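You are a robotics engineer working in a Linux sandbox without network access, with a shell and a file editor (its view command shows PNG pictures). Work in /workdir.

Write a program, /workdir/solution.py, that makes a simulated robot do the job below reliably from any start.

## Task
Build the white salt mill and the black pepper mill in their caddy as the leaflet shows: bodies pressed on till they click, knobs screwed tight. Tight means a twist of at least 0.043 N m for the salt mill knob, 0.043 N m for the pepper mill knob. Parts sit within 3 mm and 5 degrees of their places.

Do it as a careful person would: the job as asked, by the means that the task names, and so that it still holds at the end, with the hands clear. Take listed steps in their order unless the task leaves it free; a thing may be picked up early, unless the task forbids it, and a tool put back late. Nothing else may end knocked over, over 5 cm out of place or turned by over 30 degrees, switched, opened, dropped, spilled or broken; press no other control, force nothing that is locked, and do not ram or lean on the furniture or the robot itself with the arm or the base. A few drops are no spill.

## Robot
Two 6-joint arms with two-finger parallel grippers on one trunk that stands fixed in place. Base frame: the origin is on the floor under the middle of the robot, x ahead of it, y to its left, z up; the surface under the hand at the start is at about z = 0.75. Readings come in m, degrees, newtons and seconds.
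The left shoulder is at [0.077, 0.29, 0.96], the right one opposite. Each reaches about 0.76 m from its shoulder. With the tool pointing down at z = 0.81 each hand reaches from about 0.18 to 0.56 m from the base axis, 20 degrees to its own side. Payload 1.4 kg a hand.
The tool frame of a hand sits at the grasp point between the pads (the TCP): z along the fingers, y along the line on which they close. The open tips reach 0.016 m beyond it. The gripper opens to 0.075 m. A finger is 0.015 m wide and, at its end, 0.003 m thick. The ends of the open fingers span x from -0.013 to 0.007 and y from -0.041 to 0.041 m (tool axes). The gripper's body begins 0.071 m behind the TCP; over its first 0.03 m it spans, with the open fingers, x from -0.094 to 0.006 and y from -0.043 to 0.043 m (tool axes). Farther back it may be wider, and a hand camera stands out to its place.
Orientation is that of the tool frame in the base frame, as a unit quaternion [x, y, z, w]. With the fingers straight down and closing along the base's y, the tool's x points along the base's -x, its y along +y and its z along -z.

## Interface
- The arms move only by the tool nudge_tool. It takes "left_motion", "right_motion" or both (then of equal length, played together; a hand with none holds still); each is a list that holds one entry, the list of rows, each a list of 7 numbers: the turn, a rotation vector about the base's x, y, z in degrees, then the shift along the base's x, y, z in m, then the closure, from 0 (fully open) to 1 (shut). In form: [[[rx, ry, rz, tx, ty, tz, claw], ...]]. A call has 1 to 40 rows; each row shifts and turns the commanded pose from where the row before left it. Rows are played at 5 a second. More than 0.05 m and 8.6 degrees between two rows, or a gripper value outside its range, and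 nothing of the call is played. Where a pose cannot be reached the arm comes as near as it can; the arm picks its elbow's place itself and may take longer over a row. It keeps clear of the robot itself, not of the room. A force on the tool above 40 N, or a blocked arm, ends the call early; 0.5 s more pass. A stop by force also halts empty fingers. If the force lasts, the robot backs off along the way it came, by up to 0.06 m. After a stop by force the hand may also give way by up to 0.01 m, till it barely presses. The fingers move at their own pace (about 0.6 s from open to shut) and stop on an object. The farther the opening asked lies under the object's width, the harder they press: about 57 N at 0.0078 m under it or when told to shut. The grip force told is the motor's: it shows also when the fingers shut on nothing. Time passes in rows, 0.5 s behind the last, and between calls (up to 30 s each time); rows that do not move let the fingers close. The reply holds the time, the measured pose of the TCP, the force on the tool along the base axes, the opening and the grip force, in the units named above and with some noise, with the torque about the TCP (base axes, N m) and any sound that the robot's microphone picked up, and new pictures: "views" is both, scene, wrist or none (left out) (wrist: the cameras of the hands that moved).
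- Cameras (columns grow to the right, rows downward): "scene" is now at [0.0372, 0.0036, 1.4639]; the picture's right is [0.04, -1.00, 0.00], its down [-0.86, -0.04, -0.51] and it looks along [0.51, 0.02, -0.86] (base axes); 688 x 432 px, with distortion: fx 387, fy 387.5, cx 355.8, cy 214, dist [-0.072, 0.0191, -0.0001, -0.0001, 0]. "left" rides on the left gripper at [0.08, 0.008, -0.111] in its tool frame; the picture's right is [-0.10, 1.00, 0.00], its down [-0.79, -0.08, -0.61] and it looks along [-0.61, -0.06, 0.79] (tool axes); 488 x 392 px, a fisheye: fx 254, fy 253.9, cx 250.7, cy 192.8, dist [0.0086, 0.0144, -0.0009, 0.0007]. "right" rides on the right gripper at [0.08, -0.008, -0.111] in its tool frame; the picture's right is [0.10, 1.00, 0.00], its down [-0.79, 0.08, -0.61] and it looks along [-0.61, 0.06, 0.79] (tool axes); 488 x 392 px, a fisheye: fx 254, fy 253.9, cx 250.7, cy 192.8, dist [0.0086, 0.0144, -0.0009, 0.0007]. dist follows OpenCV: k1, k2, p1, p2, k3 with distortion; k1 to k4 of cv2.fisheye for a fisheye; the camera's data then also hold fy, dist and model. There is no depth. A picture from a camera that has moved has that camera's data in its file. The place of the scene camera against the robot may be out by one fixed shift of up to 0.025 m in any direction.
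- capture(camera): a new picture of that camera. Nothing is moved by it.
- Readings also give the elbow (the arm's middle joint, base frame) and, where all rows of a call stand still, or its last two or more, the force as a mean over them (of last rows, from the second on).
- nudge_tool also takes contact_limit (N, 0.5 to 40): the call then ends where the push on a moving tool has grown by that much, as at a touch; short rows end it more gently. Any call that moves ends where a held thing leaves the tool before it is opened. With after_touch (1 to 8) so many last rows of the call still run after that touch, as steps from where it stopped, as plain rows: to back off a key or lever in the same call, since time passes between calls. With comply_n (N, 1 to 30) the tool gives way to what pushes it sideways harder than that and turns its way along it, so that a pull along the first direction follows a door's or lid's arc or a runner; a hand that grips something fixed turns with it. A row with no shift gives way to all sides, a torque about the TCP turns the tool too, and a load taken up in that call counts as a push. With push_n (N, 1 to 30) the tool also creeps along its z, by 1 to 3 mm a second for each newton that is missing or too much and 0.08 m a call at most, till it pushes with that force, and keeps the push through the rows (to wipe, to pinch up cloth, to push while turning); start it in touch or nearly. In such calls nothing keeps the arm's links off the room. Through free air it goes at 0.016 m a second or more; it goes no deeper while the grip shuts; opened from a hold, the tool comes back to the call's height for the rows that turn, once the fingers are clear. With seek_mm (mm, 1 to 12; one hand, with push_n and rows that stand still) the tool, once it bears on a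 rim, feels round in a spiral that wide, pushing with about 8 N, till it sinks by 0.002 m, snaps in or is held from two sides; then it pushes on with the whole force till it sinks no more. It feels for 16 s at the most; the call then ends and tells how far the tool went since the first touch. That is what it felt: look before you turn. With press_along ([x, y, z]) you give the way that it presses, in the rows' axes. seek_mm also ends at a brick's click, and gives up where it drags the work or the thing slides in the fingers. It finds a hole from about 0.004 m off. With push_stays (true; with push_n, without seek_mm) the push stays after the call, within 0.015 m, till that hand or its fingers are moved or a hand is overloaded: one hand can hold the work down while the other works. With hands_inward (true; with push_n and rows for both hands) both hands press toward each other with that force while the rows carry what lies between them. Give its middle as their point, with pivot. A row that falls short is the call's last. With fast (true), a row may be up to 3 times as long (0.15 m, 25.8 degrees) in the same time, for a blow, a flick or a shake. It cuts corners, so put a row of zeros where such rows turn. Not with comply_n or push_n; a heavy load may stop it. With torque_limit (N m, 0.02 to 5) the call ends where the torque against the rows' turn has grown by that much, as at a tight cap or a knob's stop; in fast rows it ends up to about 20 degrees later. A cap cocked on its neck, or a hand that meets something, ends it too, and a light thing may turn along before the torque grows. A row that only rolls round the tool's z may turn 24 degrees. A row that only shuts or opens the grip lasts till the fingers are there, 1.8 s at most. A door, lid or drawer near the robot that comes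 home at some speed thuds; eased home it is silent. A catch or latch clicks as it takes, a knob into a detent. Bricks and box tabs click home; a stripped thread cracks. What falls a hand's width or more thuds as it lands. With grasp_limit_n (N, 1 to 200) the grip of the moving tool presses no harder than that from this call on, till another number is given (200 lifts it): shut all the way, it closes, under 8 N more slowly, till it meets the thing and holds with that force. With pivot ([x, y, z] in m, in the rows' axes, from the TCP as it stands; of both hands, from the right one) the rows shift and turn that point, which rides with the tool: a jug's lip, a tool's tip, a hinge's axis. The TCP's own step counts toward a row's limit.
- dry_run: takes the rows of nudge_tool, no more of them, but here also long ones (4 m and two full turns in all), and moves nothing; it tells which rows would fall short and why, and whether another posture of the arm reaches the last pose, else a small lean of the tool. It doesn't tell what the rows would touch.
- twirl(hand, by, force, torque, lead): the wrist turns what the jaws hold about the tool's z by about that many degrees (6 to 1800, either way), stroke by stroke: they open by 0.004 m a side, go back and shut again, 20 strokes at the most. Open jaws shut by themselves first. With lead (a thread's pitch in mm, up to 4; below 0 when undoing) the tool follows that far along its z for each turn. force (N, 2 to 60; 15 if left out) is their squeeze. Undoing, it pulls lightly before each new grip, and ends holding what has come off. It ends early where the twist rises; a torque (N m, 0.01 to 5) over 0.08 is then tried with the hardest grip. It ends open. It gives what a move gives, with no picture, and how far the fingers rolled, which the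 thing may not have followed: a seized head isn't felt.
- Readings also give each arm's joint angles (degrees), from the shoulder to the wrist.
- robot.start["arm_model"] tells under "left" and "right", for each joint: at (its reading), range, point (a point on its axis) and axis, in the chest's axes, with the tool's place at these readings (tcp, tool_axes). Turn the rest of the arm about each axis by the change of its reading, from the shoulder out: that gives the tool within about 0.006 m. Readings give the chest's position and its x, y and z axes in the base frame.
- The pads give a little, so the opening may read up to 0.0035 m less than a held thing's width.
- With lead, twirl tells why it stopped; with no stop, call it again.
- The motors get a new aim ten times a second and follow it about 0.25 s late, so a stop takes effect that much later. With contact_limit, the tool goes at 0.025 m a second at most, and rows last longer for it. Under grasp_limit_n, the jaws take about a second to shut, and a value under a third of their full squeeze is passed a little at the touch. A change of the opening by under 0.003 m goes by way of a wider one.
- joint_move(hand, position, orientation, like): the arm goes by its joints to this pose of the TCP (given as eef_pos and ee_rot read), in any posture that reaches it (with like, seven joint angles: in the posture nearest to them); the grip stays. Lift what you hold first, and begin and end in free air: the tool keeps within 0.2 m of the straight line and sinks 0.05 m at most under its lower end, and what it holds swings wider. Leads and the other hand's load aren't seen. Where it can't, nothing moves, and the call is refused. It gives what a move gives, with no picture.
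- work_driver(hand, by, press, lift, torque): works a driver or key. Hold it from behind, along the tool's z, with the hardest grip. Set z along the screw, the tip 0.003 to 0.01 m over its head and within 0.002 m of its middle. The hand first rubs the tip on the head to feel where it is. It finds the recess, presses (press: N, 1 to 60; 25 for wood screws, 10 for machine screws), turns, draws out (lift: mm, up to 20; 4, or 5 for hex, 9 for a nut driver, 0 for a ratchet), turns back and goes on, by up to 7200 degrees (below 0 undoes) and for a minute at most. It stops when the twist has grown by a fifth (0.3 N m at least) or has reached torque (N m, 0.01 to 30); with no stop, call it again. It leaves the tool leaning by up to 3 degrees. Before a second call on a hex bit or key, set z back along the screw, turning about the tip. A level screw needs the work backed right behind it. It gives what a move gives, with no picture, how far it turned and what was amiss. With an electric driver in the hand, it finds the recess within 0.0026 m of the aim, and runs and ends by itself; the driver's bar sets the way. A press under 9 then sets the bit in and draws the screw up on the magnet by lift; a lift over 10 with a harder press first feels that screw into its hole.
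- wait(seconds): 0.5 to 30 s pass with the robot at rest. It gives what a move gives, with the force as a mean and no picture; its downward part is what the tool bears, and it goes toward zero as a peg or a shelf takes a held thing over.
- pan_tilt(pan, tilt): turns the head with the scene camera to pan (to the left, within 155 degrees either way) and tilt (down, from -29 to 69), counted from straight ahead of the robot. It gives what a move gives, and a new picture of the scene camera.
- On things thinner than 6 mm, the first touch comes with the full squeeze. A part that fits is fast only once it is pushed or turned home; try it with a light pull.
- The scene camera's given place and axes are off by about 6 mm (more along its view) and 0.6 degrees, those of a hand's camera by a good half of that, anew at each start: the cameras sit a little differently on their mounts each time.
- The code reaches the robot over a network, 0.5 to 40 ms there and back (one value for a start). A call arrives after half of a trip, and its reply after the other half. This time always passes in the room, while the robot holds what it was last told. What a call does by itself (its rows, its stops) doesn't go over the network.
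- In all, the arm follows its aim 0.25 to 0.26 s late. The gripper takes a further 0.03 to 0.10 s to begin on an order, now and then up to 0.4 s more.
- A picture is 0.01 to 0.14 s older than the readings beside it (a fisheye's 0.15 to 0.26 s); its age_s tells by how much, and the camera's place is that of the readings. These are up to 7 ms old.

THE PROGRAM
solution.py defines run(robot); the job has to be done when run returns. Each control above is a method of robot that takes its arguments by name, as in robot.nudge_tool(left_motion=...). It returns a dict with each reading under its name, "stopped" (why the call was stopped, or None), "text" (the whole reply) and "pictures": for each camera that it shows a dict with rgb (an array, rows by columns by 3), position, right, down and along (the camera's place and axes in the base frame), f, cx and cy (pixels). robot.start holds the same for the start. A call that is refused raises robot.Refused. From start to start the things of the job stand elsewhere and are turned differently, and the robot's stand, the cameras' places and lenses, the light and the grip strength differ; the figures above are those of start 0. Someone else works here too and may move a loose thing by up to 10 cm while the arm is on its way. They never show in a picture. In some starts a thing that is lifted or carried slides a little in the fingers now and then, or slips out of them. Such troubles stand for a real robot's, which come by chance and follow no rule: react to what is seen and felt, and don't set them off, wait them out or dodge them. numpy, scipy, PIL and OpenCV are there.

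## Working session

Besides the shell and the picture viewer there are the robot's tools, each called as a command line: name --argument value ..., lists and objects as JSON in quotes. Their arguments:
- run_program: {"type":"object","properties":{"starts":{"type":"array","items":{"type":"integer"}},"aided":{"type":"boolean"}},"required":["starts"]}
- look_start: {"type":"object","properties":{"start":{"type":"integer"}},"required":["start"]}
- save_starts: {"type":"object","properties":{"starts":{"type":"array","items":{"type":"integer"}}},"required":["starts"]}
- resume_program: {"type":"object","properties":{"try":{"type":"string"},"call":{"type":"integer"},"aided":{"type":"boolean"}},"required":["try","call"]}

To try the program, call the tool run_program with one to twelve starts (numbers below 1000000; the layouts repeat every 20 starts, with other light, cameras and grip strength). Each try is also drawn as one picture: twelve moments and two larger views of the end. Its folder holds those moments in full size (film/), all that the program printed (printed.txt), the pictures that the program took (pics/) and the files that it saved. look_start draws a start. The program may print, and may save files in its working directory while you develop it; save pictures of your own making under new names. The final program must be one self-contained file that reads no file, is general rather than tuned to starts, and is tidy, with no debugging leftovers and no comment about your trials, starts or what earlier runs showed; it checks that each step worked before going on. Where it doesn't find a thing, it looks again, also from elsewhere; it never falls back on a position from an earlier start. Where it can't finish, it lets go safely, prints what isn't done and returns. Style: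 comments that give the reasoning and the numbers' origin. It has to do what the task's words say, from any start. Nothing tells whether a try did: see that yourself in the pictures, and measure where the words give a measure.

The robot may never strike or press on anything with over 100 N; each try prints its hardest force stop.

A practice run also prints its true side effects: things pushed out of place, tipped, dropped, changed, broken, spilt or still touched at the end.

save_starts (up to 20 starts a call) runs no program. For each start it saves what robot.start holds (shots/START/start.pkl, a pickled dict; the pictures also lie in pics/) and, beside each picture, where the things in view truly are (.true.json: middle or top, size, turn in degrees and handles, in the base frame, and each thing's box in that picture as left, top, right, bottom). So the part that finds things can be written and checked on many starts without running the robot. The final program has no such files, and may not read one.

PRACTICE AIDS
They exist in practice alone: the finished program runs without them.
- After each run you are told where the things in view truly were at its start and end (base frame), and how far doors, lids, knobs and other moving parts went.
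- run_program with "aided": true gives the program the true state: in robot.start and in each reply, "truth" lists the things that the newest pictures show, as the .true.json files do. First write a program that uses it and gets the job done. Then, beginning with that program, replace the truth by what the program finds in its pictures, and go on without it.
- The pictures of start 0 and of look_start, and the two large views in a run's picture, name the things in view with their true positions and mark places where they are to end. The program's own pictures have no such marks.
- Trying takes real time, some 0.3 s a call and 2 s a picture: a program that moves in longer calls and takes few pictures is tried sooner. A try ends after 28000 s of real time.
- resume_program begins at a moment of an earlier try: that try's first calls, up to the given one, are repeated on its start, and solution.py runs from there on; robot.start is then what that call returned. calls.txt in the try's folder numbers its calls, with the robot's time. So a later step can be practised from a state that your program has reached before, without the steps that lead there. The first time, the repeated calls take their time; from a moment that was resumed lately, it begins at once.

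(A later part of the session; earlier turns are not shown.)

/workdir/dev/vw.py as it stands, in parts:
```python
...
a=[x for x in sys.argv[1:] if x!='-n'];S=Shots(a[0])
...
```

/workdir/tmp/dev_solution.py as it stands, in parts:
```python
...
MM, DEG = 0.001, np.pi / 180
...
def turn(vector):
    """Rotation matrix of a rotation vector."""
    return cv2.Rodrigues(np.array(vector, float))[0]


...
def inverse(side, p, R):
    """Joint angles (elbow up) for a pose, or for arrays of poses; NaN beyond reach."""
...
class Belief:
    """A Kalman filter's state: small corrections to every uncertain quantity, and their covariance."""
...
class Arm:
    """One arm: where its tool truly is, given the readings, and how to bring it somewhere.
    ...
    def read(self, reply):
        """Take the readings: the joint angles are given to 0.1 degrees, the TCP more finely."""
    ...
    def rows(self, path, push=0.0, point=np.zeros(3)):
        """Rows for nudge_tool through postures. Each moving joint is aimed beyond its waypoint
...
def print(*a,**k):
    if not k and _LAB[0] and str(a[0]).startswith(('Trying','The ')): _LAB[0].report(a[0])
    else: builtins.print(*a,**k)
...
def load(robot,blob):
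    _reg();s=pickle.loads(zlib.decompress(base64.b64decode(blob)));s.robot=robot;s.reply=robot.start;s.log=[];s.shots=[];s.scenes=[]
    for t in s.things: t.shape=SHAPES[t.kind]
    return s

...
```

```bash
cd /workdir; ls runs/033_start150; sed -n 1,60p runs/033_start150/log.txt | cut -c1-220; cat dev/lab.py; cat dev/exp21.py
```

```text
calls.txt
film
film.png
log.pkl
log.txt
pics
printed.txt
scenes.pkl
shots.pkl
solution.py
state_108.pkl
state_145.pkl
state_213.pkl
state_235.pkl
state_250.pkl
state_281.pkl
state_297.pkl
state_365.pkl
state_433.pkl
state_512.pkl
state_528.pkl
state_556.pkl
state_642.pkl
state_721.pkl
state_762.pkl
state_80.pkl
state_804.pkl
state_95.pkl
rest(left) [0 t0]
rest(right) [1 t2]
overview() [2 t4]
  found caddy [ 402.6 -119.5  750. ]
  found holder [ 701.9 -124.1  750. ]
  found pepper body [ 620.  -422.7  750. ]
  found salt body [513.8   3.7 750. ]
  found pepper foot [ 481.2 -373.1  750. ]
  found salt foot [697.4   0.  750. ]
  found salt head [682.7 189.4 750. ]
  found salt ring [553.1 257.5 750. ]
  found pepper ring [537.3 -93.1 750. ]
  found pepper knob [ 616.2 -223.3  750. ]
  found salt knob [529.2 170.9 750. ]
  found salt spring [577.3 141.5 750. ]
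  found pepper spring [ 544.6 -194.9  750. ]
  audit [] missing ['pepper head']
rest(right) [3 t6]
 look 5 l [10.9 -1.   2.4] [ 1.  -1.1 -1.7] lag1.2 w74.9 cpu0.3  
  audit [] missing ['pepper head']
rest(right) [5 t13]
 look 6 l [-1.   0.1 -0.2] [ 0.1 -0.3 -0.1] lag0.6 w74.9 cpu0.2  
  audit [] missing ['pepper head']
rest(right) [6 t16]
 look 7 l [ 0.4  0.3 -1.2] [ 0.  -0.1 -0.3] lag1.1 w74.9 cpu0.2  
  audit [] missing ['pepper head']
rest(right) [7 t20]
 look 8 l [-0.   0.2 -0.1] [-0.2 -0.  -0.2] lag0.3 w74.9 cpu0.1  
  audit [] missing ['pepper head']
rest(left) [8 t23]
 look 11 r [ 2.  -8.7  0.3] [-0.7  3.  -1.6] lag1.6 w74.9 cpu0.3  
  audit [] missing ['pepper head']
rest(left) [11 t30]
 look 12 r [0.  0.2 0.2] [-0.1 -0.4 -0.1] lag-0.1 w74.9 cpu0.2  
  found pepper head [ 514.7 -520.5  750. ]
  audit [] missing []
rest(left) [12 t32]
 look 13 r [-1.4  3.9 -1.2] [ 0.   0.4 -0. ] lag0.4 w74.9 cpu0.2  
  audit [] missing []
rest(left) [13 t36]
 look 14 r [-2.5  1.3 -0.9] [ 0.4  0.  -0.1] lag0.3 w74.9 cpu0.2  
  audit [] missing []
fit(salt foot) [14 t41]
seek(caddy salt foot) [14 t41]
fetch(salt foot) [14 t41]
take(left salt foot) [14 t41]
surround left salt foot lean 45 yaw -30 [14]
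rest(right) [14 t41]
rest(right) [15 t43]
 look 16 l [-0.3 -2.2  0.8] [-0.1 -0.1 -0.2] lag1.2 w74.9 cpu0.2 sfo:87 | salt foot err [ 1.3 -2.9  0.5] tilt 0/0.0
 look 17 l [-0.5 -1.   0.6] [-0. -0.  0.] lag0.2 w74.9 cpu0.1 sfo:76 | salt foot err [ 1.4 -2.8  0.5] tilt 0/0.0
  steer 3 [ 2.4 -1.2  6.3] [ 0.3 -0.8  0. ]
   MOVED salt foot 20 21 [656.   0. 759.] [662.  10. 760.] tilt 0 0
SETBACK 24 Trying to fit the salt foot: the fingers didn't close on the salt foot.
withdraw() [24 t60]
let_go(left) [24 t60]
 look 26 l [ 0.1 -0.  -0.6] [ 0.1 -0.  -0.1] lag0.1 w18.2 cpu0.2 sfo:31 | salt foot err [ -4.8 -12.8  -0.5] tilt 0/0.0
rest(left) [26 t64]
overview() [27 t69]
  found salt foot [663.5   7.9 750. ]

import pickle, time, base64, zlib, traceback
np.set_printoptions(precision=1,suppress=True,linewidth=200)
def _reg():
    import types,sys
    m=types.ModuleType(__name__);m.__dict__.update(globals());sys.modules[__name__]=m
_out=open('log.txt','w')
def say(*a): print(*a,file=_out,flush=True)
import builtins
_LAB=[None]
def print(*a,**k):
    if not k and _LAB[0] and str(a[0]).startswith(('Trying','The ')): _LAB[0].report(a[0])
    else: builtins.print(*a,**k)
def _traced(name):
    def f(s,*a,**k):
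        say('%s(%s) [%d t%.0f]'%(name,' '.join(getattr(x,'name',x) for x in a if isinstance(x,(str,Thing,Arm))),s.calls,s.reply['time']));t=time.process_time()
        r=getattr(super(Lab,s),name)(*a,**k)
        if name in('fit','tighten','run_down'): say(' done',name,'cpu %.0f'%(time.process_time()-t));s.mark(name)
        return r
    return f
class Lab(Job):
    def __init__(s,robot):
        _reg();super().__init__(robot);_LAB[0]=s;s.log=[robot.start];s.calls=0;s.truth={};s.shots=[];s.scenes=[];s.springs=None;s.note(robot.start)
    def __getstate__(s): return {k:v for k,v in s.__dict__.items() if k not in('robot','log','view','reply','shots','scenes')}
    for _n in('fit','tighten','run_down','fetch','put_down','seek','feel','overview','take','carry','enter','leave','withdraw','rest','let_go','press','nod'): locals()[_n]=_traced(_n)
    def call(s,tool,**a):
        try: r=super().call(tool,**a)
        except Setback as e: say('REFUSED',tool,e);raise
        s.calls+=1;s.log.append(dict(r,tool=tool,args=a,pictures=None));s.note(r)
        extra=[l for l in r['text'].split('\n') if l and not l.startswith(('left_','right_','time','chest','head pan','left joints','right joints','pictures'))]
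        if r['stopped'] or extra: say('   >>',s.calls,r['stopped'],extra)
        if 'scene' in r.get('pictures',{}): s.scenes.append(dict(call=s.calls,reply=r,pieces=[a.pieces() for a in s.arms]))
        return r
    def note(s,r):
        for t in r.get('truth',[]):
            n=t['name']
            if n=='mill spring':
                sp=[u for u in s.things if u.kind=='spring' and u.known()]
                if len(sp)<2: continue
                n=min(sp,key=lambda u:np.linalg.norm(u.pose()[0]-t['centre'])).name
            elif n.split()[0] in('salt','pepper'): n=n.split()[0]+' '+n.split()[-1]
            elif n in('mill caddy','shaft holder'): n=n.split()[-1]
            else: continue
            old=s.truth.get(n);s.truth[n]=dict(t,call=s.calls)
            th=next((u for u in s.things if u.name==n),None)
            if old and th and not isinstance(th.parent,Arm) and (np.linalg.norm(np.subtract(old['centre'],t['centre']))>.004 or abs(old['tilt']-t['tilt'])>4):
                say('   MOVED',n,old['call'],s.calls,np.array(old['centre'])*1000,np.array(t['centre'])*1000,'tilt',old['tilt'],t['tilt'])
    def mark(s,name):
        say('MARK',name,s.calls,s.reply['time']);pickle.dump(s,open(f'state_{s.calls}.pkl','wb'))
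    def report(s,e):
        if 'took a twist' in e: say(e);builtins.print(e);return
        say('SETBACK',s.calls,e);print('SETBACK',s.calls,str(e)[:150])
        import sys
        if not isinstance(sys.exc_info()[1],Setback): say(traceback.format_exc());print('BUG')
    def pin(s,view,thing,p,R):
        super().pin(view,thing,p,R);say('  found',thing.name,p*1000)
    def audit(s,chart,things):
        super().audit(chart,things);say('  audit',[t.name for t in things],'missing',[t.name for t in s.things if not t.known()])
    def follow_slide(s,view,thing):
        p=thing.p;q,R=thing.local();super().follow_slide(view,thing)
        if p is not thing.p: say('  SLIDE',thing.name,(thing.p-q)*1000,turn_vector(thing.R@R.T)/DEG)
    def tell_apart(s,view,thing):
        p=thing.p;super().tell_apart(view,thing)
        if p is not thing.p: say('  SWAP',thing.name)
    def twist(s,arm,knob):
        r=super().twist(arm,knob);say('  twist %.3f'%r,'M',arm.moment*100,'F',arm.force,'g%.1f'%s.reply[arm.name+'_grasp_force'],'holder M',s.other(arm).moment*100);return r
    def save(s):
        for sh in s.shots: sh['free']=cv2.imencode('.png',sh['free'])[1];sh['pic']=dict(sh['pic'],rgb=None)
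        pickle.dump(s.log,open('log.pkl','wb'));pickle.dump(s.shots,open('shots.pkl','wb'));pickle.dump(s.scenes,open('scenes.pkl','wb'))
    watch=None
    def surround(s,arm,thing,grip,spin,opening):
        s.watch=thing;say('surround',arm.name,thing.name,'lean %.0f yaw %.0f'%(-np.arctan2(grip[1][0,2],-grip[1][2,2])/DEG,np.arctan2(spin[1,0],spin[0,0])/DEG),'[%d]'%s.calls);return super().surround(arm,thing,grip,spin,opening)
    def see(s,a):
        p0,R0=a.pose();t0=time.process_time();sup=super().see(a);p1,R1=a.pose();t=a.held or s.watch
        say(' look',s.calls,a.name[0],(p1-p0)*1000,turn_vector(R1@R0.T)/DEG,'lag%.1f w%.1f cpu%.1f'%(a.lag()/DEG,a.opening*1000,time.process_time()-t0),' '.join('%s%s:%d'%((u.mill or '')[:1],u.kind[:2],v*100) for u,v in sup.items() if v<.4 or u is t),s.tell(t) if t else '')
        s.shots.append(dict(call=s.calls,hand=a.name,pic=s.reply['pictures'][a.name],cam=a.camera.pose(),tool=a.pose(),opening=a.opening,things={t.name:t.pose() for t in s.things if t.known()},truth=dict(s.truth),free=s.view.free,held=a.held and a.held.name,sup={u.name:v for u,v in sup.items()}))
        return sup
    def err(s,t):
        p,R=t.pose();return (p+R[:,2]*t.shape.height/2-s.truth[t.name]['centre'])*1000
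    def tell(s,t):
        if t.name not in s.truth or not t.known(): return ''
        u=s.truth[t.name];R=t.pose()[1];out='| %s'%t.name
        if u['call']!=s.calls: return out+' OLD'
        out+=' err %s tilt %d/%.1f'%(s.err(t),u['tilt'],np.arccos(min(1,R[2,2]))/DEG)
        if isinstance(t.parent,Arm):
            p,A=t.parent.pose();out+=' inhand %s'%((u['centre']-p)@A*1000)
        f=s.truth.get(t.mill+' foot')
        if t.kind!='foot' and s.part(t.mill,'foot').home and np.hypot(*np.subtract(u['centre'],f['centre'])[:2])<.02:
            out+=' rel %s'%((np.subtract(u['centre'],f['centre'])-UP*(t.shape.height-.019)/2)*1000)
        return out
    def steer(s,*a,**k):
        c=s.calls;m=super().steer(*a,**k);say('  steer',s.calls-c,m[:3]*1000,m[3:]/DEG);return m
    def yaws(s,mill): return ' '.join('%s %d%s z%.0f t%d'%(k,s.truth[mill+' '+k]['yaw'],'' if s.truth[mill+' '+k]['call']==s.calls else '?',s.truth[mill+' '+k]['centre'][2]*1000,s.truth[mill+' '+k]['tilt']) for k in('knob','shaft','head','body','foot'))
    def swing_back(s,arm,knob):
        super().swing_back(arm,knob);say('  yaws',s.yaws(knob.mill))
    def start_strokes(s,arm,knob,stroke):
        say('strokes',arm.name,'lean %.0f first %.0f sweep %.0f'%(LEANS[stroke[0]]/DEG,stroke[1]*7.5,stroke[2]*7.5));super().start_strokes(arm,knob,stroke)
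def load(robot,blob):
    _reg();s=pickle.loads(zlib.decompress(base64.b64decode(blob)));s.robot=robot;s.reply=robot.start;s.log=[];s.shots=[];s.scenes=[]
    for t in s.things: t.shape=SHAPES[t.kind]
    return s

_run=run;Job0=Job
def run(robot):
    global Job
    box=[]
    def make(r): box.append(Exp(r));return box[0]
    Job=make
    try: _run(robot)
    except Exception as e: say(traceback.format_exc());print('FAILED',box[0].calls,repr(e)[:200])
    finally:
        box[0].save();say('END',box[0].calls,box[0].reply['time'])
class Exp(Lab): pass

class Exp(Lab):
  """the whole job; one part of each kind is dropped from its carry"""
  dropped=()
  def carry(s,arm,stand,costs):
    t=arm.held;rng=np.random.default_rng(int(abs(s.robot.start['left_eef_pos'][0])*1e4)+len(t.kind)*7+ord(t.kind[0]))
    if t in s.dropped or stand.own is None or t.mill!=MILLS[rng.integers(2)] and t.kind!='head': return super().carry(arm,stand,costs)
    s.tilt,s.heading=stand.R,YAWS[costs.argmin()]
    rows=s.way_to(arm,*s.holding(arm,stand.p+UP*stand.rises.max()));k=int(rng.uniform(.1,.55)*len(rows));rows=rows[:k+2]
    arm.open_to(arm.opening+.008)
    for row in rows[k:]: row[6]=arm.closure
    say('DROP',t.name,'row',k,'z %.0f'%((t.pose()[0][2]-.75+sum(r[5] for r in rows[:k]))*1000))
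    arm.held=None;t.found=False;t.fallen=True;s.dropped+=(t,);s.watch=None
    s.play(arm,rows+arm.still(2));s.lose_aim('dropped on purpose')
  def hunt(s,t):
    say('hunt',t.name,s.calls);t0=time.process_time();super().hunt(t);say(' hunted cpu %.0f'%(time.process_time()-t0),t.found)
  def lay(s,t,m,a):
    super().lay(t,m,a);u=s.truth.get(t.name)
    say('LAY',s.calls,t.name,m*1000,'tilt %.0f'%(np.arccos(a[2])/DEG),'az %.0f'%(np.arctan2(a[1],a[0])/DEG),'| true',u and (u['tilt'],u['yaw']-90,s.calls-u['call']),u and (m-u['centre'])*1000)
  def put_down(s,arm,stands):
    t=arm.held;super().put_down(arm,stands);u=s.truth[t.name];say('PUT',t.name,'meant %.0f'%(np.arccos(t.R[2,2])/DEG),'true',u['tilt'],s.calls-u['call'],s.err(t))
  def hand_over(s,arm):
    say('hand_over',arm.name,s.calls);t=arm.held;r=super().hand_over(arm);say(' handed',s.calls,s.tell(t));return r
_best=Hunt.best
def _b(s,p,c):
    r=_best(s,p,c);say('  merit %.2f of %d places, %d views'%(r[0],len(p),len(s.charts)));return r
Hunt.best=_b
```

```bash
cd /workdir; awk 'length > 125 {print FILENAME": "FNR": "length}' src/*.py; grep -n "^ *#\|\"\"\"" src/*.py | grep -i "trial\|start \|run \|earlier\|seen in" ; cat dev/vw.py
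```

```text
src/p2_shapes.py: 91: 127
src/p2_shapes.py: 120: 130
src/p4_arm.py: 198: 132
src/p5_find.py: 191: 127
src/p5_find.py: 196: 129
src/p6_world.py: 149: 128
src/p7_plan.py: 139: 127
src/p7_plan.py: 163: 126
src/p8_hands.py: 257: 130
src/p9_job.py: 87: 135
src/p9_job.py: 106: 134
src/p9_job.py: 136: 129
src/p9_job.py: 166: 127
# usage: vw.py RUN scale cols calls...   (-n: no overlay)
exec(open('/workdir/dev/lib.py').read())
a=[x for x in sys.argv[1:] if x!='-n'];S=Shots(a[0])
cv2.imwrite('/workdir/tmp/a.png',grid([shot_image(S.full(int(c)),float(a[1]) if '.' in a[1] else int(a[1]),'-n' not in sys.argv) for c in a[3:]],int(a[2])))
```

```bash
cd /workdir; export OMP_NUM_THREADS=1; python3 - <<'E'
import pickle,numpy as np
np.set_printoptions(precision=1,suppress=True,linewidth=200)
L=pickle.load(open('runs/033_start150/log.pkl','rb'))
for i in range(15,27):
    r=L[i];a=r.get('args',{});rows=np.array(a.get('left_motion',[[[0]*7]])[0])
    t=[t for t in r.get('truth',[]) if t['name'].startswith('salt') and 'foot' in t['name']]
    print(i,r['tool'],len(rows),'sum',rows[:,3:6].sum(0)*1000,rows[:,:3].sum(0),'cl',rows[-1,6],'pos',np.array(r['left_eef_pos'])*1000,'w%.1f'%(r['left_grip_width']*1000),'F',r['left_force'],r['left_joint angles'],t and np.array(t[0]['centre'])*1000)
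E
sed -n 60,90p runs/033_start150/log.txt | cut -c1-200; python3 dev/vw.py 033_start150 1.5 2 16 17 26; grep -n -B14 -A3 "doesn't get to" runs/033_start133/log.txt | cut -c1-200
```

```text
15 nudge_tool 1 sum [0 0 0] [0 0 0] cl 0 pos [ 189.3  326.  1000.7] w74.9 F [1.1, 0.7, 0.3] [-9.3, -19.9, 0.0, 116.5, 84.6, 89.6, -7.6] [656.   0. 759.]
16 nudge_tool 22 sum [ 468.1 -331.1 -185.4] [-12.4 -44.6 -29.6] cl 0.013333333333333197 pos [650.6  -1.1 820.8] w74.9 F [-3.3, 2.1, 1.0] [26.2, 73.2, 0.0, 33.9, 28.1, 86.5, -0.3] [656.   0. 759.]
17 nudge_tool 8 sum [ -4.   11.8 -52.3] [1.5 1.1 0.3] cl 0.013333333333333197 pos [647.5   5.4 769.3] w74.9 F [-3.1, 1.8, 0.2] [25.8, 76.0, 0.0, 39.4, 20.9, 86.5, -0.6] [656.   0. 759.]
18 nudge_tool 2 sum [ 7.7 -4.6 16.7] [-0.9 -2.6  0.7] cl 0.013333333333333197 pos [655.8   2.3 777.9] w74.9 F [-4.5, 2.3, 0.3] [25.8, 76.1, 0.0, 38.3, 19.7, 86.9, -0.5] [656.   0. 759.]
19 nudge_tool 2 sum [-6.1  2.  -1.8] [ 1.4  1.6 -1.4] cl 0.013333333333333197 pos [650.9   5.  773.6] w74.9 F [-2.8, 1.1, 0.8] [25.8, 76.1, 0.0, 38.5, 21.1, 86.8, -1.5] [656.   0. 759.]
20 nudge_tool 2 sum [ 5.  -1.5  3.1] [-1.1 -1.1  1.5] cl 0.013333333333333197 pos [655.7   3.3 780.8] w74.9 F [-3.6, 2.3, -0.3] [25.8, 76.2, 0.0, 37.3, 21.1, 87.2, -1.0] [656.   0. 759.]
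21 nudge_tool 3 sum [ 0.  -1.2  4.2] [ 0.1  0.1 -0.7] cl 1.0 pos [658.6   1.7 786.5] w0.0 F [0.9, -0.4, -0.7] [25.8, 76.3, 0.0, 36.3, 21.3, 86.9, -1.0] [662.  10. 760.]
22 nudge_tool 2 sum [0. 0. 0.] [0. 0. 0.] cl 1.0 pos [658.6   1.7 786.5] w0.0 F [-0.4, -0.2, -0.3] [25.8, 76.3, 0.0, 36.3, 21.3, 86.9, -1.0] [662.  10. 760.]
23 nudge_tool 2 sum [0. 0. 0.] [0. 0. 0.] cl 1.0 pos [658.6   1.8 786.4] w0.0 F [-0.4, -0.6, 0.1] [25.8, 76.3, 0.0, 36.3, 21.3, 86.9, -1.0] [662.  10. 760.]
24 nudge_tool 2 sum [0. 0. 0.] [0. 0. 0.] cl 1.0 pos [658.6   1.8 786.4] w0.0 F [0.8, 0.4, 0.5] [25.8, 76.3, 0.0, 36.3, 21.3, 86.9, -1.0] [662.  10. 760.]
25 nudge_tool 4 sum [ 2.9 -1.5  5.6] [-0.5 -0.6 -0.1] cl 0.76 pos [660.3   0.8 790.8] w18.2 F [-3.4, 2.1, 0.2] [25.8, 76.3, 0.0, 35.4, 21.7, 87.0, -1.0] [662.  10. 760.]
26 nudge_tool 7 sum [-1.1  0.3 44.9] [0.5 0.9 0. ] cl 0.76 pos [660.8   0.5 843. ] w18.2 F [0.0, 0.3, 0.0] [25.8, 75.3, 0.0, 25.4, 32.7, 86.9, -1.0] [662.  10. 760.]
  found salt foot [663.5   7.9 750. ]
  audit ['caddy', 'holder', 'salt foot', 'pepper foot', 'salt ring', 'pepper ring', 'salt spring', 'pepper spring', 'salt body', 'pepper body', 'salt head', 'pepper head', 'salt knob', 'pepper knob'] 
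fit(salt foot) [28 t70]
seek(caddy salt foot) [28 t70]
fetch(salt foot) [28 t70]
take(left salt foot) [28 t70]
surround left salt foot lean 45 yaw -22 [28]
rest(right) [28 t70]
rest(right) [28 t70]
 look 29 l [0.7 1.3 0.4] [ 0.2 -0.1  0.1] lag0.8 w74.1 cpu0.1 sfo:86 | salt foot err [ 1.1 -2.5 -0.5] tilt 0/0.0
 look 30 l [ 0.4  0.5 -0. ] [ 0.1 -0.   0. ] lag0.1 w74.1 cpu0.1 sfo:68 | salt foot err [ 1.3 -2.5 -0.5] tilt 0/0.0
  steer 1 [ 0.4  0.4 -0.2] [-0.3 -0.2 -0.1]
 look 33 l [-1.6 -0.9 -1.7] [ 0.   0.3 -0.1] lag0.6 w50.7 cpu0.1 sfo:72 | salt foot err [ 0.3 -2.  -0.1] tilt 0/0.7 inhand [2.  1.6 9.5]
rest(right) [33 t82]
DROP salt foot row 7 z 104
SETBACK 34 Trying to fit the salt foot: dropped on purpose.
withdraw() [34 t85]
let_go(left) [34 t85]
 look 36 l [-0.4 -0.  -1.8] [ 0.1  0.1 -0. ] lag0.0 w74.8 cpu0.1  
rest(left) [36 t89]
overview() [39 t95]
  found salt foot [448.4 -95.7 750. ]
  audit ['caddy', 'holder', 'pepper foot', 'salt ring', 'pepper ring', 'salt spring', 'pepper spring', 'salt body', 'pepper body', 'salt head', 'pepper head', 'salt knob', 'pepper knob'] missing []
fit(salt foot) [40 t96]
seek(caddy salt foot) [40 t96]
hunt salt foot 40
rest(right) [40 t96]
 look 41 l [-0.2  0.8  0.8] [ 0.  -0.   0.1] lag0.7 w74.8 cpu0.2  
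  audit [] missing []
rest(right) [41 t100]
 look 42 l [ 0.4 -0.6 -0.2] [-0.2 -0.1  0. ] lag0.1 w74.8 cpu0.2  
122-let_go(left) [52 t139]
123- look 54 l [-0.3  0.1 -0.4] [ 0.   0.1 -0.1] lag0.0 w62.3 cpu0.2 sfo:79 | salt foot err [ 6.8  0.4 -0. ] tilt 0/0.0
124- done fit cpu 11
125-MARK fit 54 142.8
126-fit(pepper foot) [54 t143]
127-seek(caddy pepper foot) [54 t143]
128-fetch(pepper foot) [54 t143]
129-take(left pepper foot) [54 t143]
130-surround left pepper foot lean 20 yaw -60 [54]
131-rest(right) [54 t143]
132-rest(right) [54 t143]
133- look 55 l [0.3 0.4 0.9] [-0.  -0.1  0. ] lag0.2 w74.4 cpu0.2 pfo:84 | pepper foot err [ 6.2 -1.3  0.5] tilt 0/0.0
134- look 56 l [ 0.8 -0.3  0.5] [-0.2 -0.1  0. ] lag0.8 w74.4 cpu0.2 pfo:78 | pepper foot err [ 6.3 -1.4  0.5] tilt 0/0.0
135-  steer 3 [ 6.1 -3.9  6.9] [-0.6 -0.7  0.2]
136:SETBACK 59 Trying to fit the pepper foot: the hand doesn't get to the pepper foot.
137-withdraw() [59 t153]
138-let_go(left) [59 t153]
139- look 61 l [-1.8  2.9 -3.1] [0.6 0.6 0.2] lag1.2 w74.4 cpu0.3 ca:21 ho:16 pfo:34 psh:19 pbo:18 skn:14 pkn:26 | pepper foot err [ 6.2 -1.4  0.5] tilt 0/0.0
```

View /workdir/tmp/a.png

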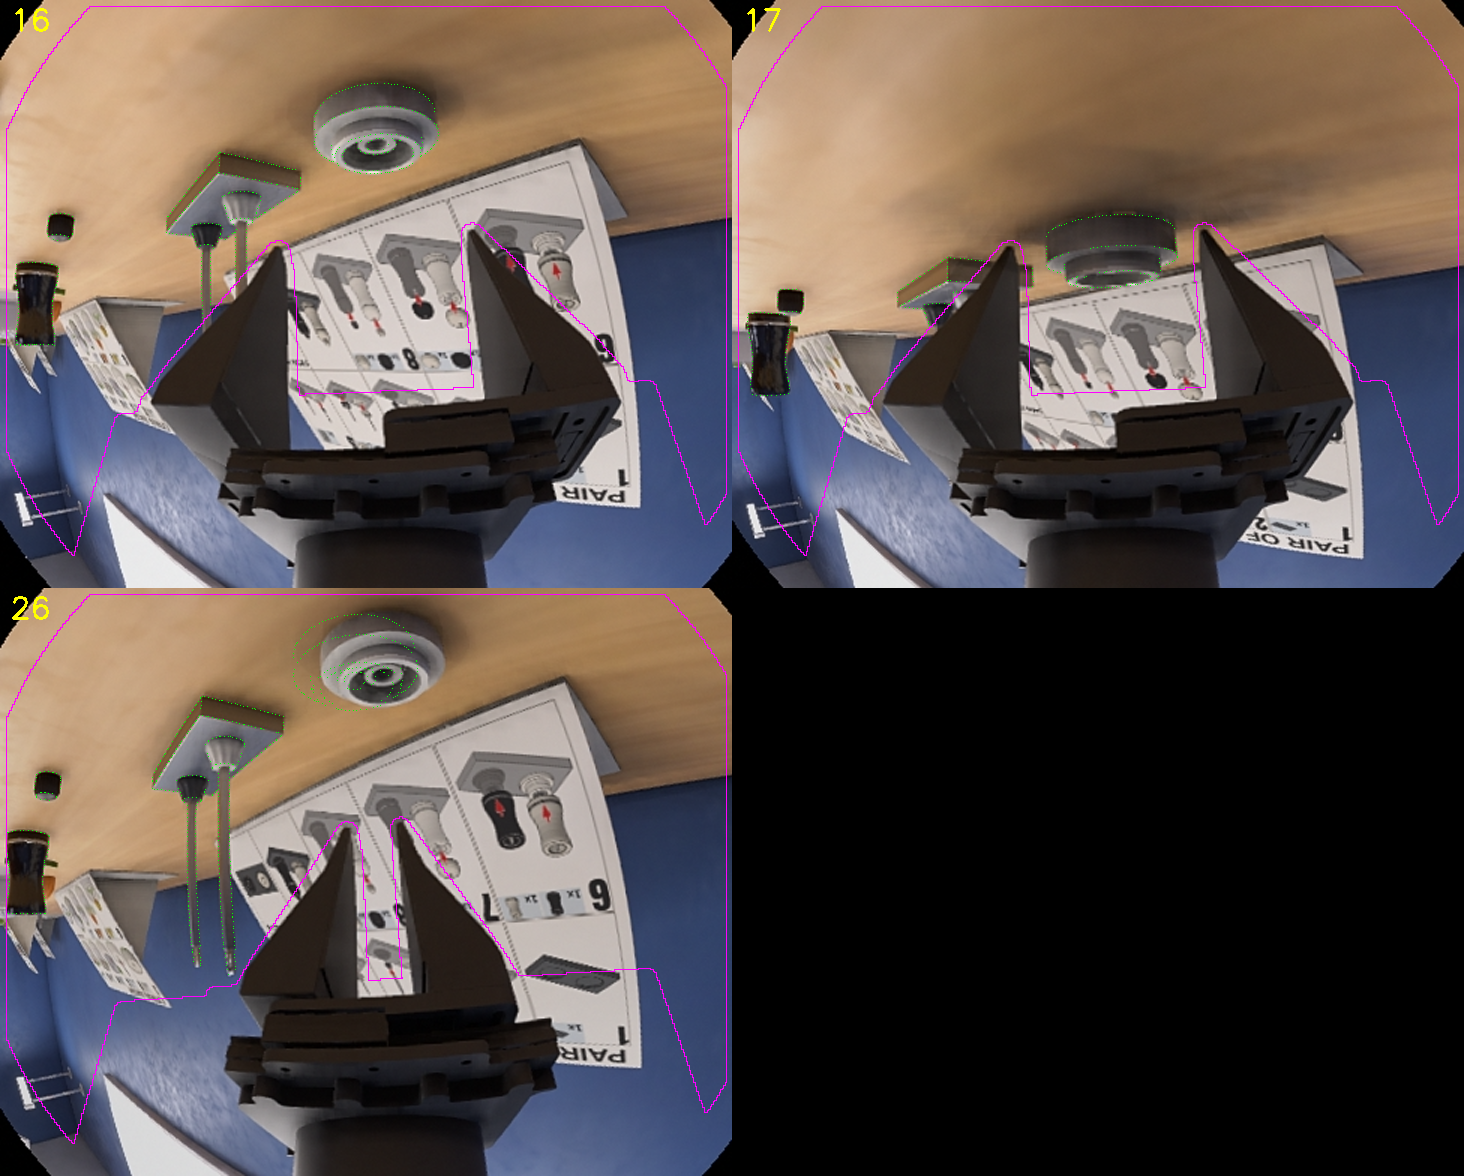

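```bash
cd /workdir; export OMP_NUM_THREADS=1; cat src/p[0-9]*.py > tmp/plain.py; cat > dev/aimfit.py <<'E'
import pickle,sys,numpy as np
sys.path.insert(0,'/workdir/tmp')
from plain import *
np.set_printoptions(precision=2,suppress=True,linewidth=220)
def series(run,name):
    L=pickle.load(open(f'/workdir/runs/{run}/log.pkl','rb'));b=Belief();arm=Arm(b,name,L[0]);aim=arm.read_pose;seg=0;out=[];way=np.zeros(6)
    for i,r in enumerate(L[1:],1):
        q0=arm.q.copy();arm.read(r);a=r['args']
        if r['tool']=='joint_move' and a['hand']==name:
            aim=np.array(a['position']),Rotation.from_quat(a['orientation']).as_matrix();seg=i
        rows=a.get(name+'_motion')
        if rows:
            prev=inverse(arm.side,*aim);p,R=aim;run_=np.zeros(6)
            for row in rows[0]:
                p=p+row[3:6];R=turn(np.array(row[:3])*DEG)@R;g=inverse(arm.side,p,R);st=g-prev;prev=g;run_=st+run_*(run_*st>=-1e-9)*1
            aim=p,R
            if r['stopped']: seg=-1
            out.append(dict(i=i,seg=seg,aim=aim,q=arm.q.copy(),g=inverse(arm.side,*aim),moved=arm.q-q0,run=run_,n=len(rows[0]),loads=arm.loads,views=a.get('views'),w=arm.opening))
    return out
if __name__=='__main__':
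    for o in series(sys.argv[1],sys.argv[2]):
        if int(sys.argv[3])<=o['i']<=int(sys.argv[4]): print(o['i'],o['seg'],o['n'],'q',o['q']/DEG,'aim-q',(o['g']-o['q'])/DEG,'moved',o['moved']/DEG)
E
python3 dev/aimfit.py 033_start150 left 0 60; echo; python3 dev/aimfit.py 033_start133 left 40 80
```

```text
1 0 9 q [  9.78 -18.91  25.5   -7.06  -0.1   -9.78] aim-q [-0.33 -0.31  0.4   0.58 -0.37  0.13] moved [ 44.27 -40.8   35.02   6.03  -0.71 -44.17]
4 0 11 q [-23.92  22.21 -12.42 -19.41   0.08   0.29] aim-q [-0.09  1.26 -1.62 -0.3   0.29  0.11] moved [-33.91  41.19 -37.92 -12.32   0.19  10.17]
5 0 4 q [-23.92  22.24 -12.47 -19.39   0.08   0.29] aim-q [-0.09  1.23 -1.57 -0.32  0.29  0.11] moved [ 0.    0.03 -0.05  0.02  0.   -0.  ]
6 0 9 q [-29.81  31.53 -18.27 -12.83  -1.32  47.07] aim-q [-0.17  1.05 -0.96  0.87 -0.24  0.44] moved [-5.89  9.29 -5.8   6.56 -1.4  46.78]
7 0 14 q [-10.4   27.29 -11.87 -36.65 -14.24 -27.86] aim-q [ 0.34 -1.66  1.47 -1.15 -0.3  -0.64] moved [ 19.41  -4.24   6.4  -23.82 -12.93 -74.92]
8 0 14 q [ 11.59  10.77   5.25 -15.48  -0.76   5.64] aim-q [ 0.29 -1.03  0.68  0.64  0.45  0.39] moved [ 21.99 -16.52  17.12  21.17  13.49  33.49]
9 0 6 q [  9.44 -19.83  26.24  -5.33  -0.39  -7.61] aim-q [ 0.25 -0.55  1.12 -0.08  0.27 -0.64] moved [ -2.15 -30.6   21.    10.15   0.37 -13.24]
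16 0 22 q [-26.17  73.19 -56.14 -61.95  -3.44  -0.33] aim-q [ 0.06  1.84 -1.58 -0.76 -0.52  0.1 ] moved [-35.49  93.1  -82.57 -56.61  -3.05   7.28]
17 0 8 q [-25.78  75.97 -50.59 -69.09  -3.52  -0.62] aim-q [ 0.28  1.3  -0.63 -0.63 -0.03 -0.46] moved [ 0.39  2.78  5.56 -7.14 -0.08 -0.29]
18 0 2 q [-25.82  76.13 -51.7  -70.32  -3.06  -0.53] aim-q [ 0.04 -0.32  1.12 -1.35  0.46 -0.09] moved [-0.04  0.16 -1.12 -1.23  0.46  0.09]
19 0 2 q [-25.83  76.1  -51.52 -68.91  -3.16  -1.52] aim-q [ 0.02 -0.13 -0.15  0.27  0.05 -0.45] moved [-0.01 -0.03  0.18  1.41 -0.1  -0.99]
20 0 2 q [-25.84  76.19 -52.75 -68.92  -2.8   -0.98] aim-q [ 0.01 -0.24  1.21 -1.35  0.41  0.46] moved [-0.01  0.1  -1.22 -0.01  0.36  0.54]
21 0 3 q [-25.79  76.26 -53.75 -68.74  -3.08  -1.05] aim-q [-0.05 -0.21  1.   -0.28  0.23  0.07] moved [ 0.05  0.07 -1.01  0.18 -0.28 -0.07]
22 0 2 q [-25.79  76.26 -53.75 -68.74  -3.06  -0.99] aim-q [-0.05 -0.21  1.   -0.27  0.21  0.01] moved [ 0.    0.    0.   -0.    0.02  0.06]
23 0 2 q [-25.78  76.27 -53.75 -68.74  -3.06  -1.  ] aim-q [-0.05 -0.21  0.99 -0.27  0.21  0.01] moved [ 0.01  0.01  0.01 -0.   -0.   -0.  ]
24 0 2 q [-25.78  76.27 -53.75 -68.74  -3.06  -1.  ] aim-q [-0.05 -0.21  0.99 -0.27  0.21  0.01] moved [0. 0. 0. 0. 0. 0.]
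25 0 4 q [-25.82  76.31 -54.61 -68.34  -2.96  -1.01] aim-q [ 0.04 -0.2   0.89 -0.52 -0.15  0.01] moved [-0.04  0.04 -0.86  0.41  0.1  -0.01]
26 0 7 q [-25.8   75.33 -64.58 -57.3   -3.08  -0.99] aim-q [-0.03  0.54  0.53  0.04  0.08 -0.02] moved [ 0.03 -0.98 -9.96 11.04 -0.12  0.02]
27 0 20 q [  9.3  -18.8   25.39  -6.23  -0.3   -6.79] aim-q [ 0.45 -0.02  0.41  0.43  0.19 -0.56] moved [ 35.1  -94.13  89.97  51.07   2.79  -5.8 ]
29 0 18 q [-25.67  74.66 -58.48 -61.32   1.91   4.53] aim-q [-0.23  0.36  1.17 -1.37  0.42  0.35] moved [-35.05  93.53 -83.9  -55.11   2.17  11.25]
30 0 8 q [-25.89  76.28 -52.52 -68.8    1.82   4.8 ] aim-q [-0.22  1.11  0.21 -0.68 -0.44  0.3 ] moved [-0.22  1.63  5.97 -7.48 -0.09  0.27]
31 0 2 q [-25.84  76.28 -51.59 -70.07   1.4    4.79] aim-q [-0.05  1.55 -0.98  0.08 -0.42  0.01] moved [ 0.05 -0.01  0.93 -1.27 -0.43 -0.01]
32 0 3 q [-25.8   76.36 -50.78 -70.88   1.43   4.75] aim-q [-0.05 -0.22 -0.82  0.71 -0.08  0.04] moved [ 0.05  0.08  0.81 -0.81  0.03 -0.04]
33 0 8 q [-25.68  73.1  -52.11 -66.29   1.38   4.66] aim-q [-0.1  -1.45 -1.02  0.98 -0.02  0.08] moved [ 0.11 -3.25 -1.33  4.59 -0.04 -0.09]
34 0 11 q [-41.95  37.4   -3.74 -79.62  -8.12  -4.71] aim-q [-0.2  -0.92 -0.27  0.08 -0.39 -0.41] moved [-16.27 -35.7   48.38 -13.33  -9.5   -9.37]
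35 0 4 q [-41.95  37.36  -3.75 -79.62  -8.38  -4.71] aim-q [-0.2  -1.04 -0.24 -0.04 -0.17 -0.4 ] moved [-0.   -0.04 -0.01 -0.   -0.27 -0.  ]
36 0 10 q [-41.9   33.58 -12.34 -68.42  -8.79  -4.91] aim-q [-0.2  -1.31 -0.61  0.79 -0.06 -0.23] moved [ 0.05 -3.79 -8.59 11.2  -0.41 -0.2 ]
37 0 16 q [  8.66 -18.68  22.54  -4.2   -1.1   -6.92] aim-q [ 0.39 -0.76  1.08  0.4   0.41 -0.56] moved [ 50.56 -52.26  34.88  64.22   7.69  -2.01]
41 38 14 q [-22.91  22.36 -12.9  -18.69  -1.47   1.51] aim-q [-0.56  1.38 -1.15 -0.95  0.    0.75] moved [-32.6   41.06 -38.12 -13.67  -0.73   8.62]
42 38 9 q [-29.59  34.51 -22.9  -10.47  -1.09  47.3 ] aim-q [-0.19  0.39  0.22 -0.1   0.29  0.5 ] moved [-6.68 12.15 -9.99  8.23  0.38 45.79]
43 38 14 q [-10.11  28.36 -13.3  -36.49 -13.39 -27.62] aim-q [ 0.25 -0.96  0.06 -0.49 -0.71 -0.63] moved [ 19.49  -6.15   9.59 -26.02 -12.3  -74.92]
44 38 15 q [ 10.92  12.32   3.41 -15.6   -0.58   6.91] aim-q [ 0.57 -0.83  0.27  0.9   0.46  0.15] moved [ 21.03 -16.04  16.71  20.89  12.81  34.53]
45 38 19 q [  6.29  36.16 -26.62 -15.34 -19.71 -68.7 ] aim-q [-0.37  0.84 -0.87 -0.43 -0.39 -0.68] moved [ -4.63  23.83 -30.03   0.27 -19.13 -75.6 ]
46 38 14 q [-43.45  30.46 -20.02 -10.31  -1.51   1.6 ] aim-q [-0.3  -1.15  0.91  0.28  0.52  0.63] moved [-49.74  -5.7    6.6    5.03  18.2   70.3 ]
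47 38 12 q [ -9.78  36.21 -28.41 -26.39   6.43  21.52] aim-q [ 0.24  1.3  -1.72  0.11  0.48  0.43] moved [ 33.67   5.75  -8.39 -16.08   7.94  19.92]
48 38 4 q [ -9.77  36.2  -28.39 -26.44   6.43  21.52] aim-q [ 0.24  1.3  -1.74  0.16  0.48  0.43] moved [ 0.   -0.01  0.02 -0.05 -0.   -0.  ]
49 38 8 q [ -3.44  23.04  -6.97 -18.62   3.28  58.3 ] aim-q [ 0.32 -1.06  0.61  0.76 -0.3   0.34] moved [  6.33 -13.16  21.42   7.82  -3.15  36.78]
50 38 14 q [-17.74  10.04  14.36 -11.99   2.08 -12.49] aim-q [-0.16 -0.64  0.05  0.89 -0.44 -0.69] moved [-14.3  -12.99  21.33   6.63  -1.2  -70.78]
51 38 7 q [  9.31 -18.58  25.75  -6.45  -0.43  -6.43] aim-q [ 0.42 -0.07  0.09  0.88 -0.57  0.09] moved [ 27.05 -28.63  11.39   5.54  -2.5    6.05]

40 24 18 q [ -2.76  37.66   0.81 -50.24  -1.72 -11.77] aim-q [ 0.28 -0.14  0.17 -0.63 -0.76 -0.52] moved [   8.72   -0.06    2.01  -14.64  -37.03 -106.65]
41 24 8 q [ -2.65  41.93   3.43 -57.29  -1.96 -12.14] aim-q [ 0.25  0.88  0.38 -0.89 -0.51 -0.26] moved [ 0.11  4.27  2.62 -7.05 -0.23 -0.38]
42 24 2 q [ -2.71  42.73   3.42 -57.93  -1.92 -12.54] aim-q [ 0.06  0.93  0.02 -0.67 -0.09 -0.34] moved [-0.06  0.8  -0.01 -0.63  0.04 -0.4 ]
43 24 3 q [ -2.73  42.65   3.42 -57.9   -1.92 -12.53] aim-q [ 0.02 -0.06 -0.01 -0.1  -0.04 -0.01] moved [-0.02 -0.08 -0.    0.03 -0.01  0.01]
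44 24 8 q [ -2.82  39.18   0.83 -51.26  -1.88 -12.45] aim-q [ 0.05 -1.39 -0.33  0.43 -0.08 -0.05] moved [-0.09 -3.47 -2.6   6.63  0.04  0.08]
45 24 10 q [-13.32  56.55 -33.31 -35.09   3.98  20.4 ] aim-q [-0.25  1.3  -1.65  1.43  0.61  0.52] moved [-10.5   17.36 -34.13  16.17   5.86  32.85]
46 24 4 q [-13.33  56.56 -33.31 -35.1    3.98  20.41] aim-q [-0.24  1.29 -1.65  1.44  0.62  0.51] moved [-0.01  0.01 -0.   -0.01 -0.    0.01]
47 24 6 q [-13.    58.11 -31.28 -38.6    3.96  20.64] aim-q [ 0.03  1.09 -0.36 -0.13  0.7   0.35] moved [ 0.33  1.56  2.02 -3.49 -0.02  0.23]
48 24 2 q [-13.03  58.02 -31.39 -38.86   3.89  19.2 ] aim-q [ 0.03 -0.05  0.11 -0.85  0.02 -0.52] moved [-0.03 -0.09 -0.11 -0.26 -0.07 -1.44]
49 24 2 q [-13.08  58.47 -31.43 -38.8    5.11  22.67] aim-q [ 0.05  0.9   0.05 -0.14  0.26  0.42] moved [-0.05  0.44 -0.03  0.06  1.23  3.47]
50 24 2 q [-13.15  58.29 -31.4  -38.79   5.02  23.49] aim-q [ 0.06 -1.36 -0.   -0.1   0.04  0.53] moved [-0.06 -0.17  0.03  0.01 -0.1   0.82]
51 24 2 q [-13.12  58.37 -31.31 -38.87   5.01  22.63] aim-q [-0.02 -0.23 -0.07 -0.01 -0.04 -0.3 ] moved [ 0.03  0.08  0.09 -0.08 -0.01 -0.86]
52 24 6 q [-13.2   59.6  -31.44 -39.25   4.92  22.67] aim-q [ 0.08  1.    0.15  0.29  0.04 -0.04] moved [-0.08  1.23 -0.13 -0.37 -0.09  0.04]
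53 24 4 q [-13.24  59.64 -31.7  -39.09   4.93  22.65] aim-q [ 0.05 -0.18  0.25 -0.24 -0.05  0.02] moved [-0.04  0.04 -0.26  0.15  0.01 -0.02]
54 24 8 q [-13.19  57.03 -36.71 -31.6    4.88  22.66] aim-q [-0.07 -1.21 -0.35  0.5   0.    0.01] moved [ 0.06 -2.62 -5.02  7.49 -0.05  0.01]
55 24 19 q [-32.95  66.32 -51.17 -35.19  -9.5  -25.3 ] aim-q [-0.31  0.75 -0.58 -0.37 -0.37 -0.48] moved [-19.76   9.29 -14.46  -3.6  -14.38 -47.95]
56 24 7 q [-33.12  68.22 -46.41 -41.81  -9.11 -25.26] aim-q [-0.22  0.51  1.23 -1.27  0.46 -0.06] moved [-0.17  1.9   4.76 -6.62  0.38  0.04]
57 24 2 q [-32.95  69.23 -46.41 -42.69  -9.24 -25.98] aim-q [-0.17  0.53 -0.01 -0.12  0.07 -0.25] moved [ 0.16  1.01 -0.   -0.88 -0.13 -0.72]
58 24 2 q [-32.95  69.04 -46.41 -41.61  -9.19 -25.08] aim-q [-0.01 -1.66 -0.01  0.21 -0.1   0.35] moved [ 0.01 -0.19  0.01  1.08  0.06  0.9 ]
59 24 2 q [-32.97  68.94 -48.27 -41.9   -9.18 -25.06] aim-q [ 0.02 -0.05  0.63  0.21 -0.06 -0.01] moved [-0.02 -0.1  -1.86 -0.29  0.01  0.02]
60 24 4 q [-32.94  68.81 -48.9  -41.93  -9.16 -25.11] aim-q [-0.02 -0.02  0.63 -0.04 -0.07  0.05] moved [ 0.02 -0.13 -0.63 -0.03  0.02 -0.05]
61 24 8 q [-32.91  70.27 -66.21 -26.18  -9.23 -25.11] aim-q [ 0.    0.07  1.56 -0.27  0.01 -0.03] moved [  0.03   1.47 -17.31  15.75  -0.08   0.  ]
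62 24 21 q [  9.81 -20.8   26.55  -7.73   0.72  -9.02] aim-q [-0.44 -0.74  0.81  0.38  0.35  0.65] moved [ 42.73 -91.08  92.76  18.45   9.96  16.09]
78 24 18 q [-23.38  58.41 -41.76 -58.65  -4.55  -4.47] aim-q [-0.37  0.67 -0.04 -1.29 -0.39  0.26] moved [-33.34  79.28 -68.6  -51.05  -5.22   4.56]
79 24 8 q [-23.58  59.99 -35.45 -66.73  -4.15  -4.68] aim-q [-0.25  0.79  0.48 -0.73  0.45 -0.44] moved [-0.2   1.58  6.31 -8.08  0.4  -0.21]
80 24 2 q [-23.48  60.09 -35.31 -66.71  -4.3   -5.69] aim-q [-0.1   1.17 -0.12 -0.11  0.1  -0.23] moved [ 0.1   0.1   0.14  0.02 -0.15 -1.01]
```

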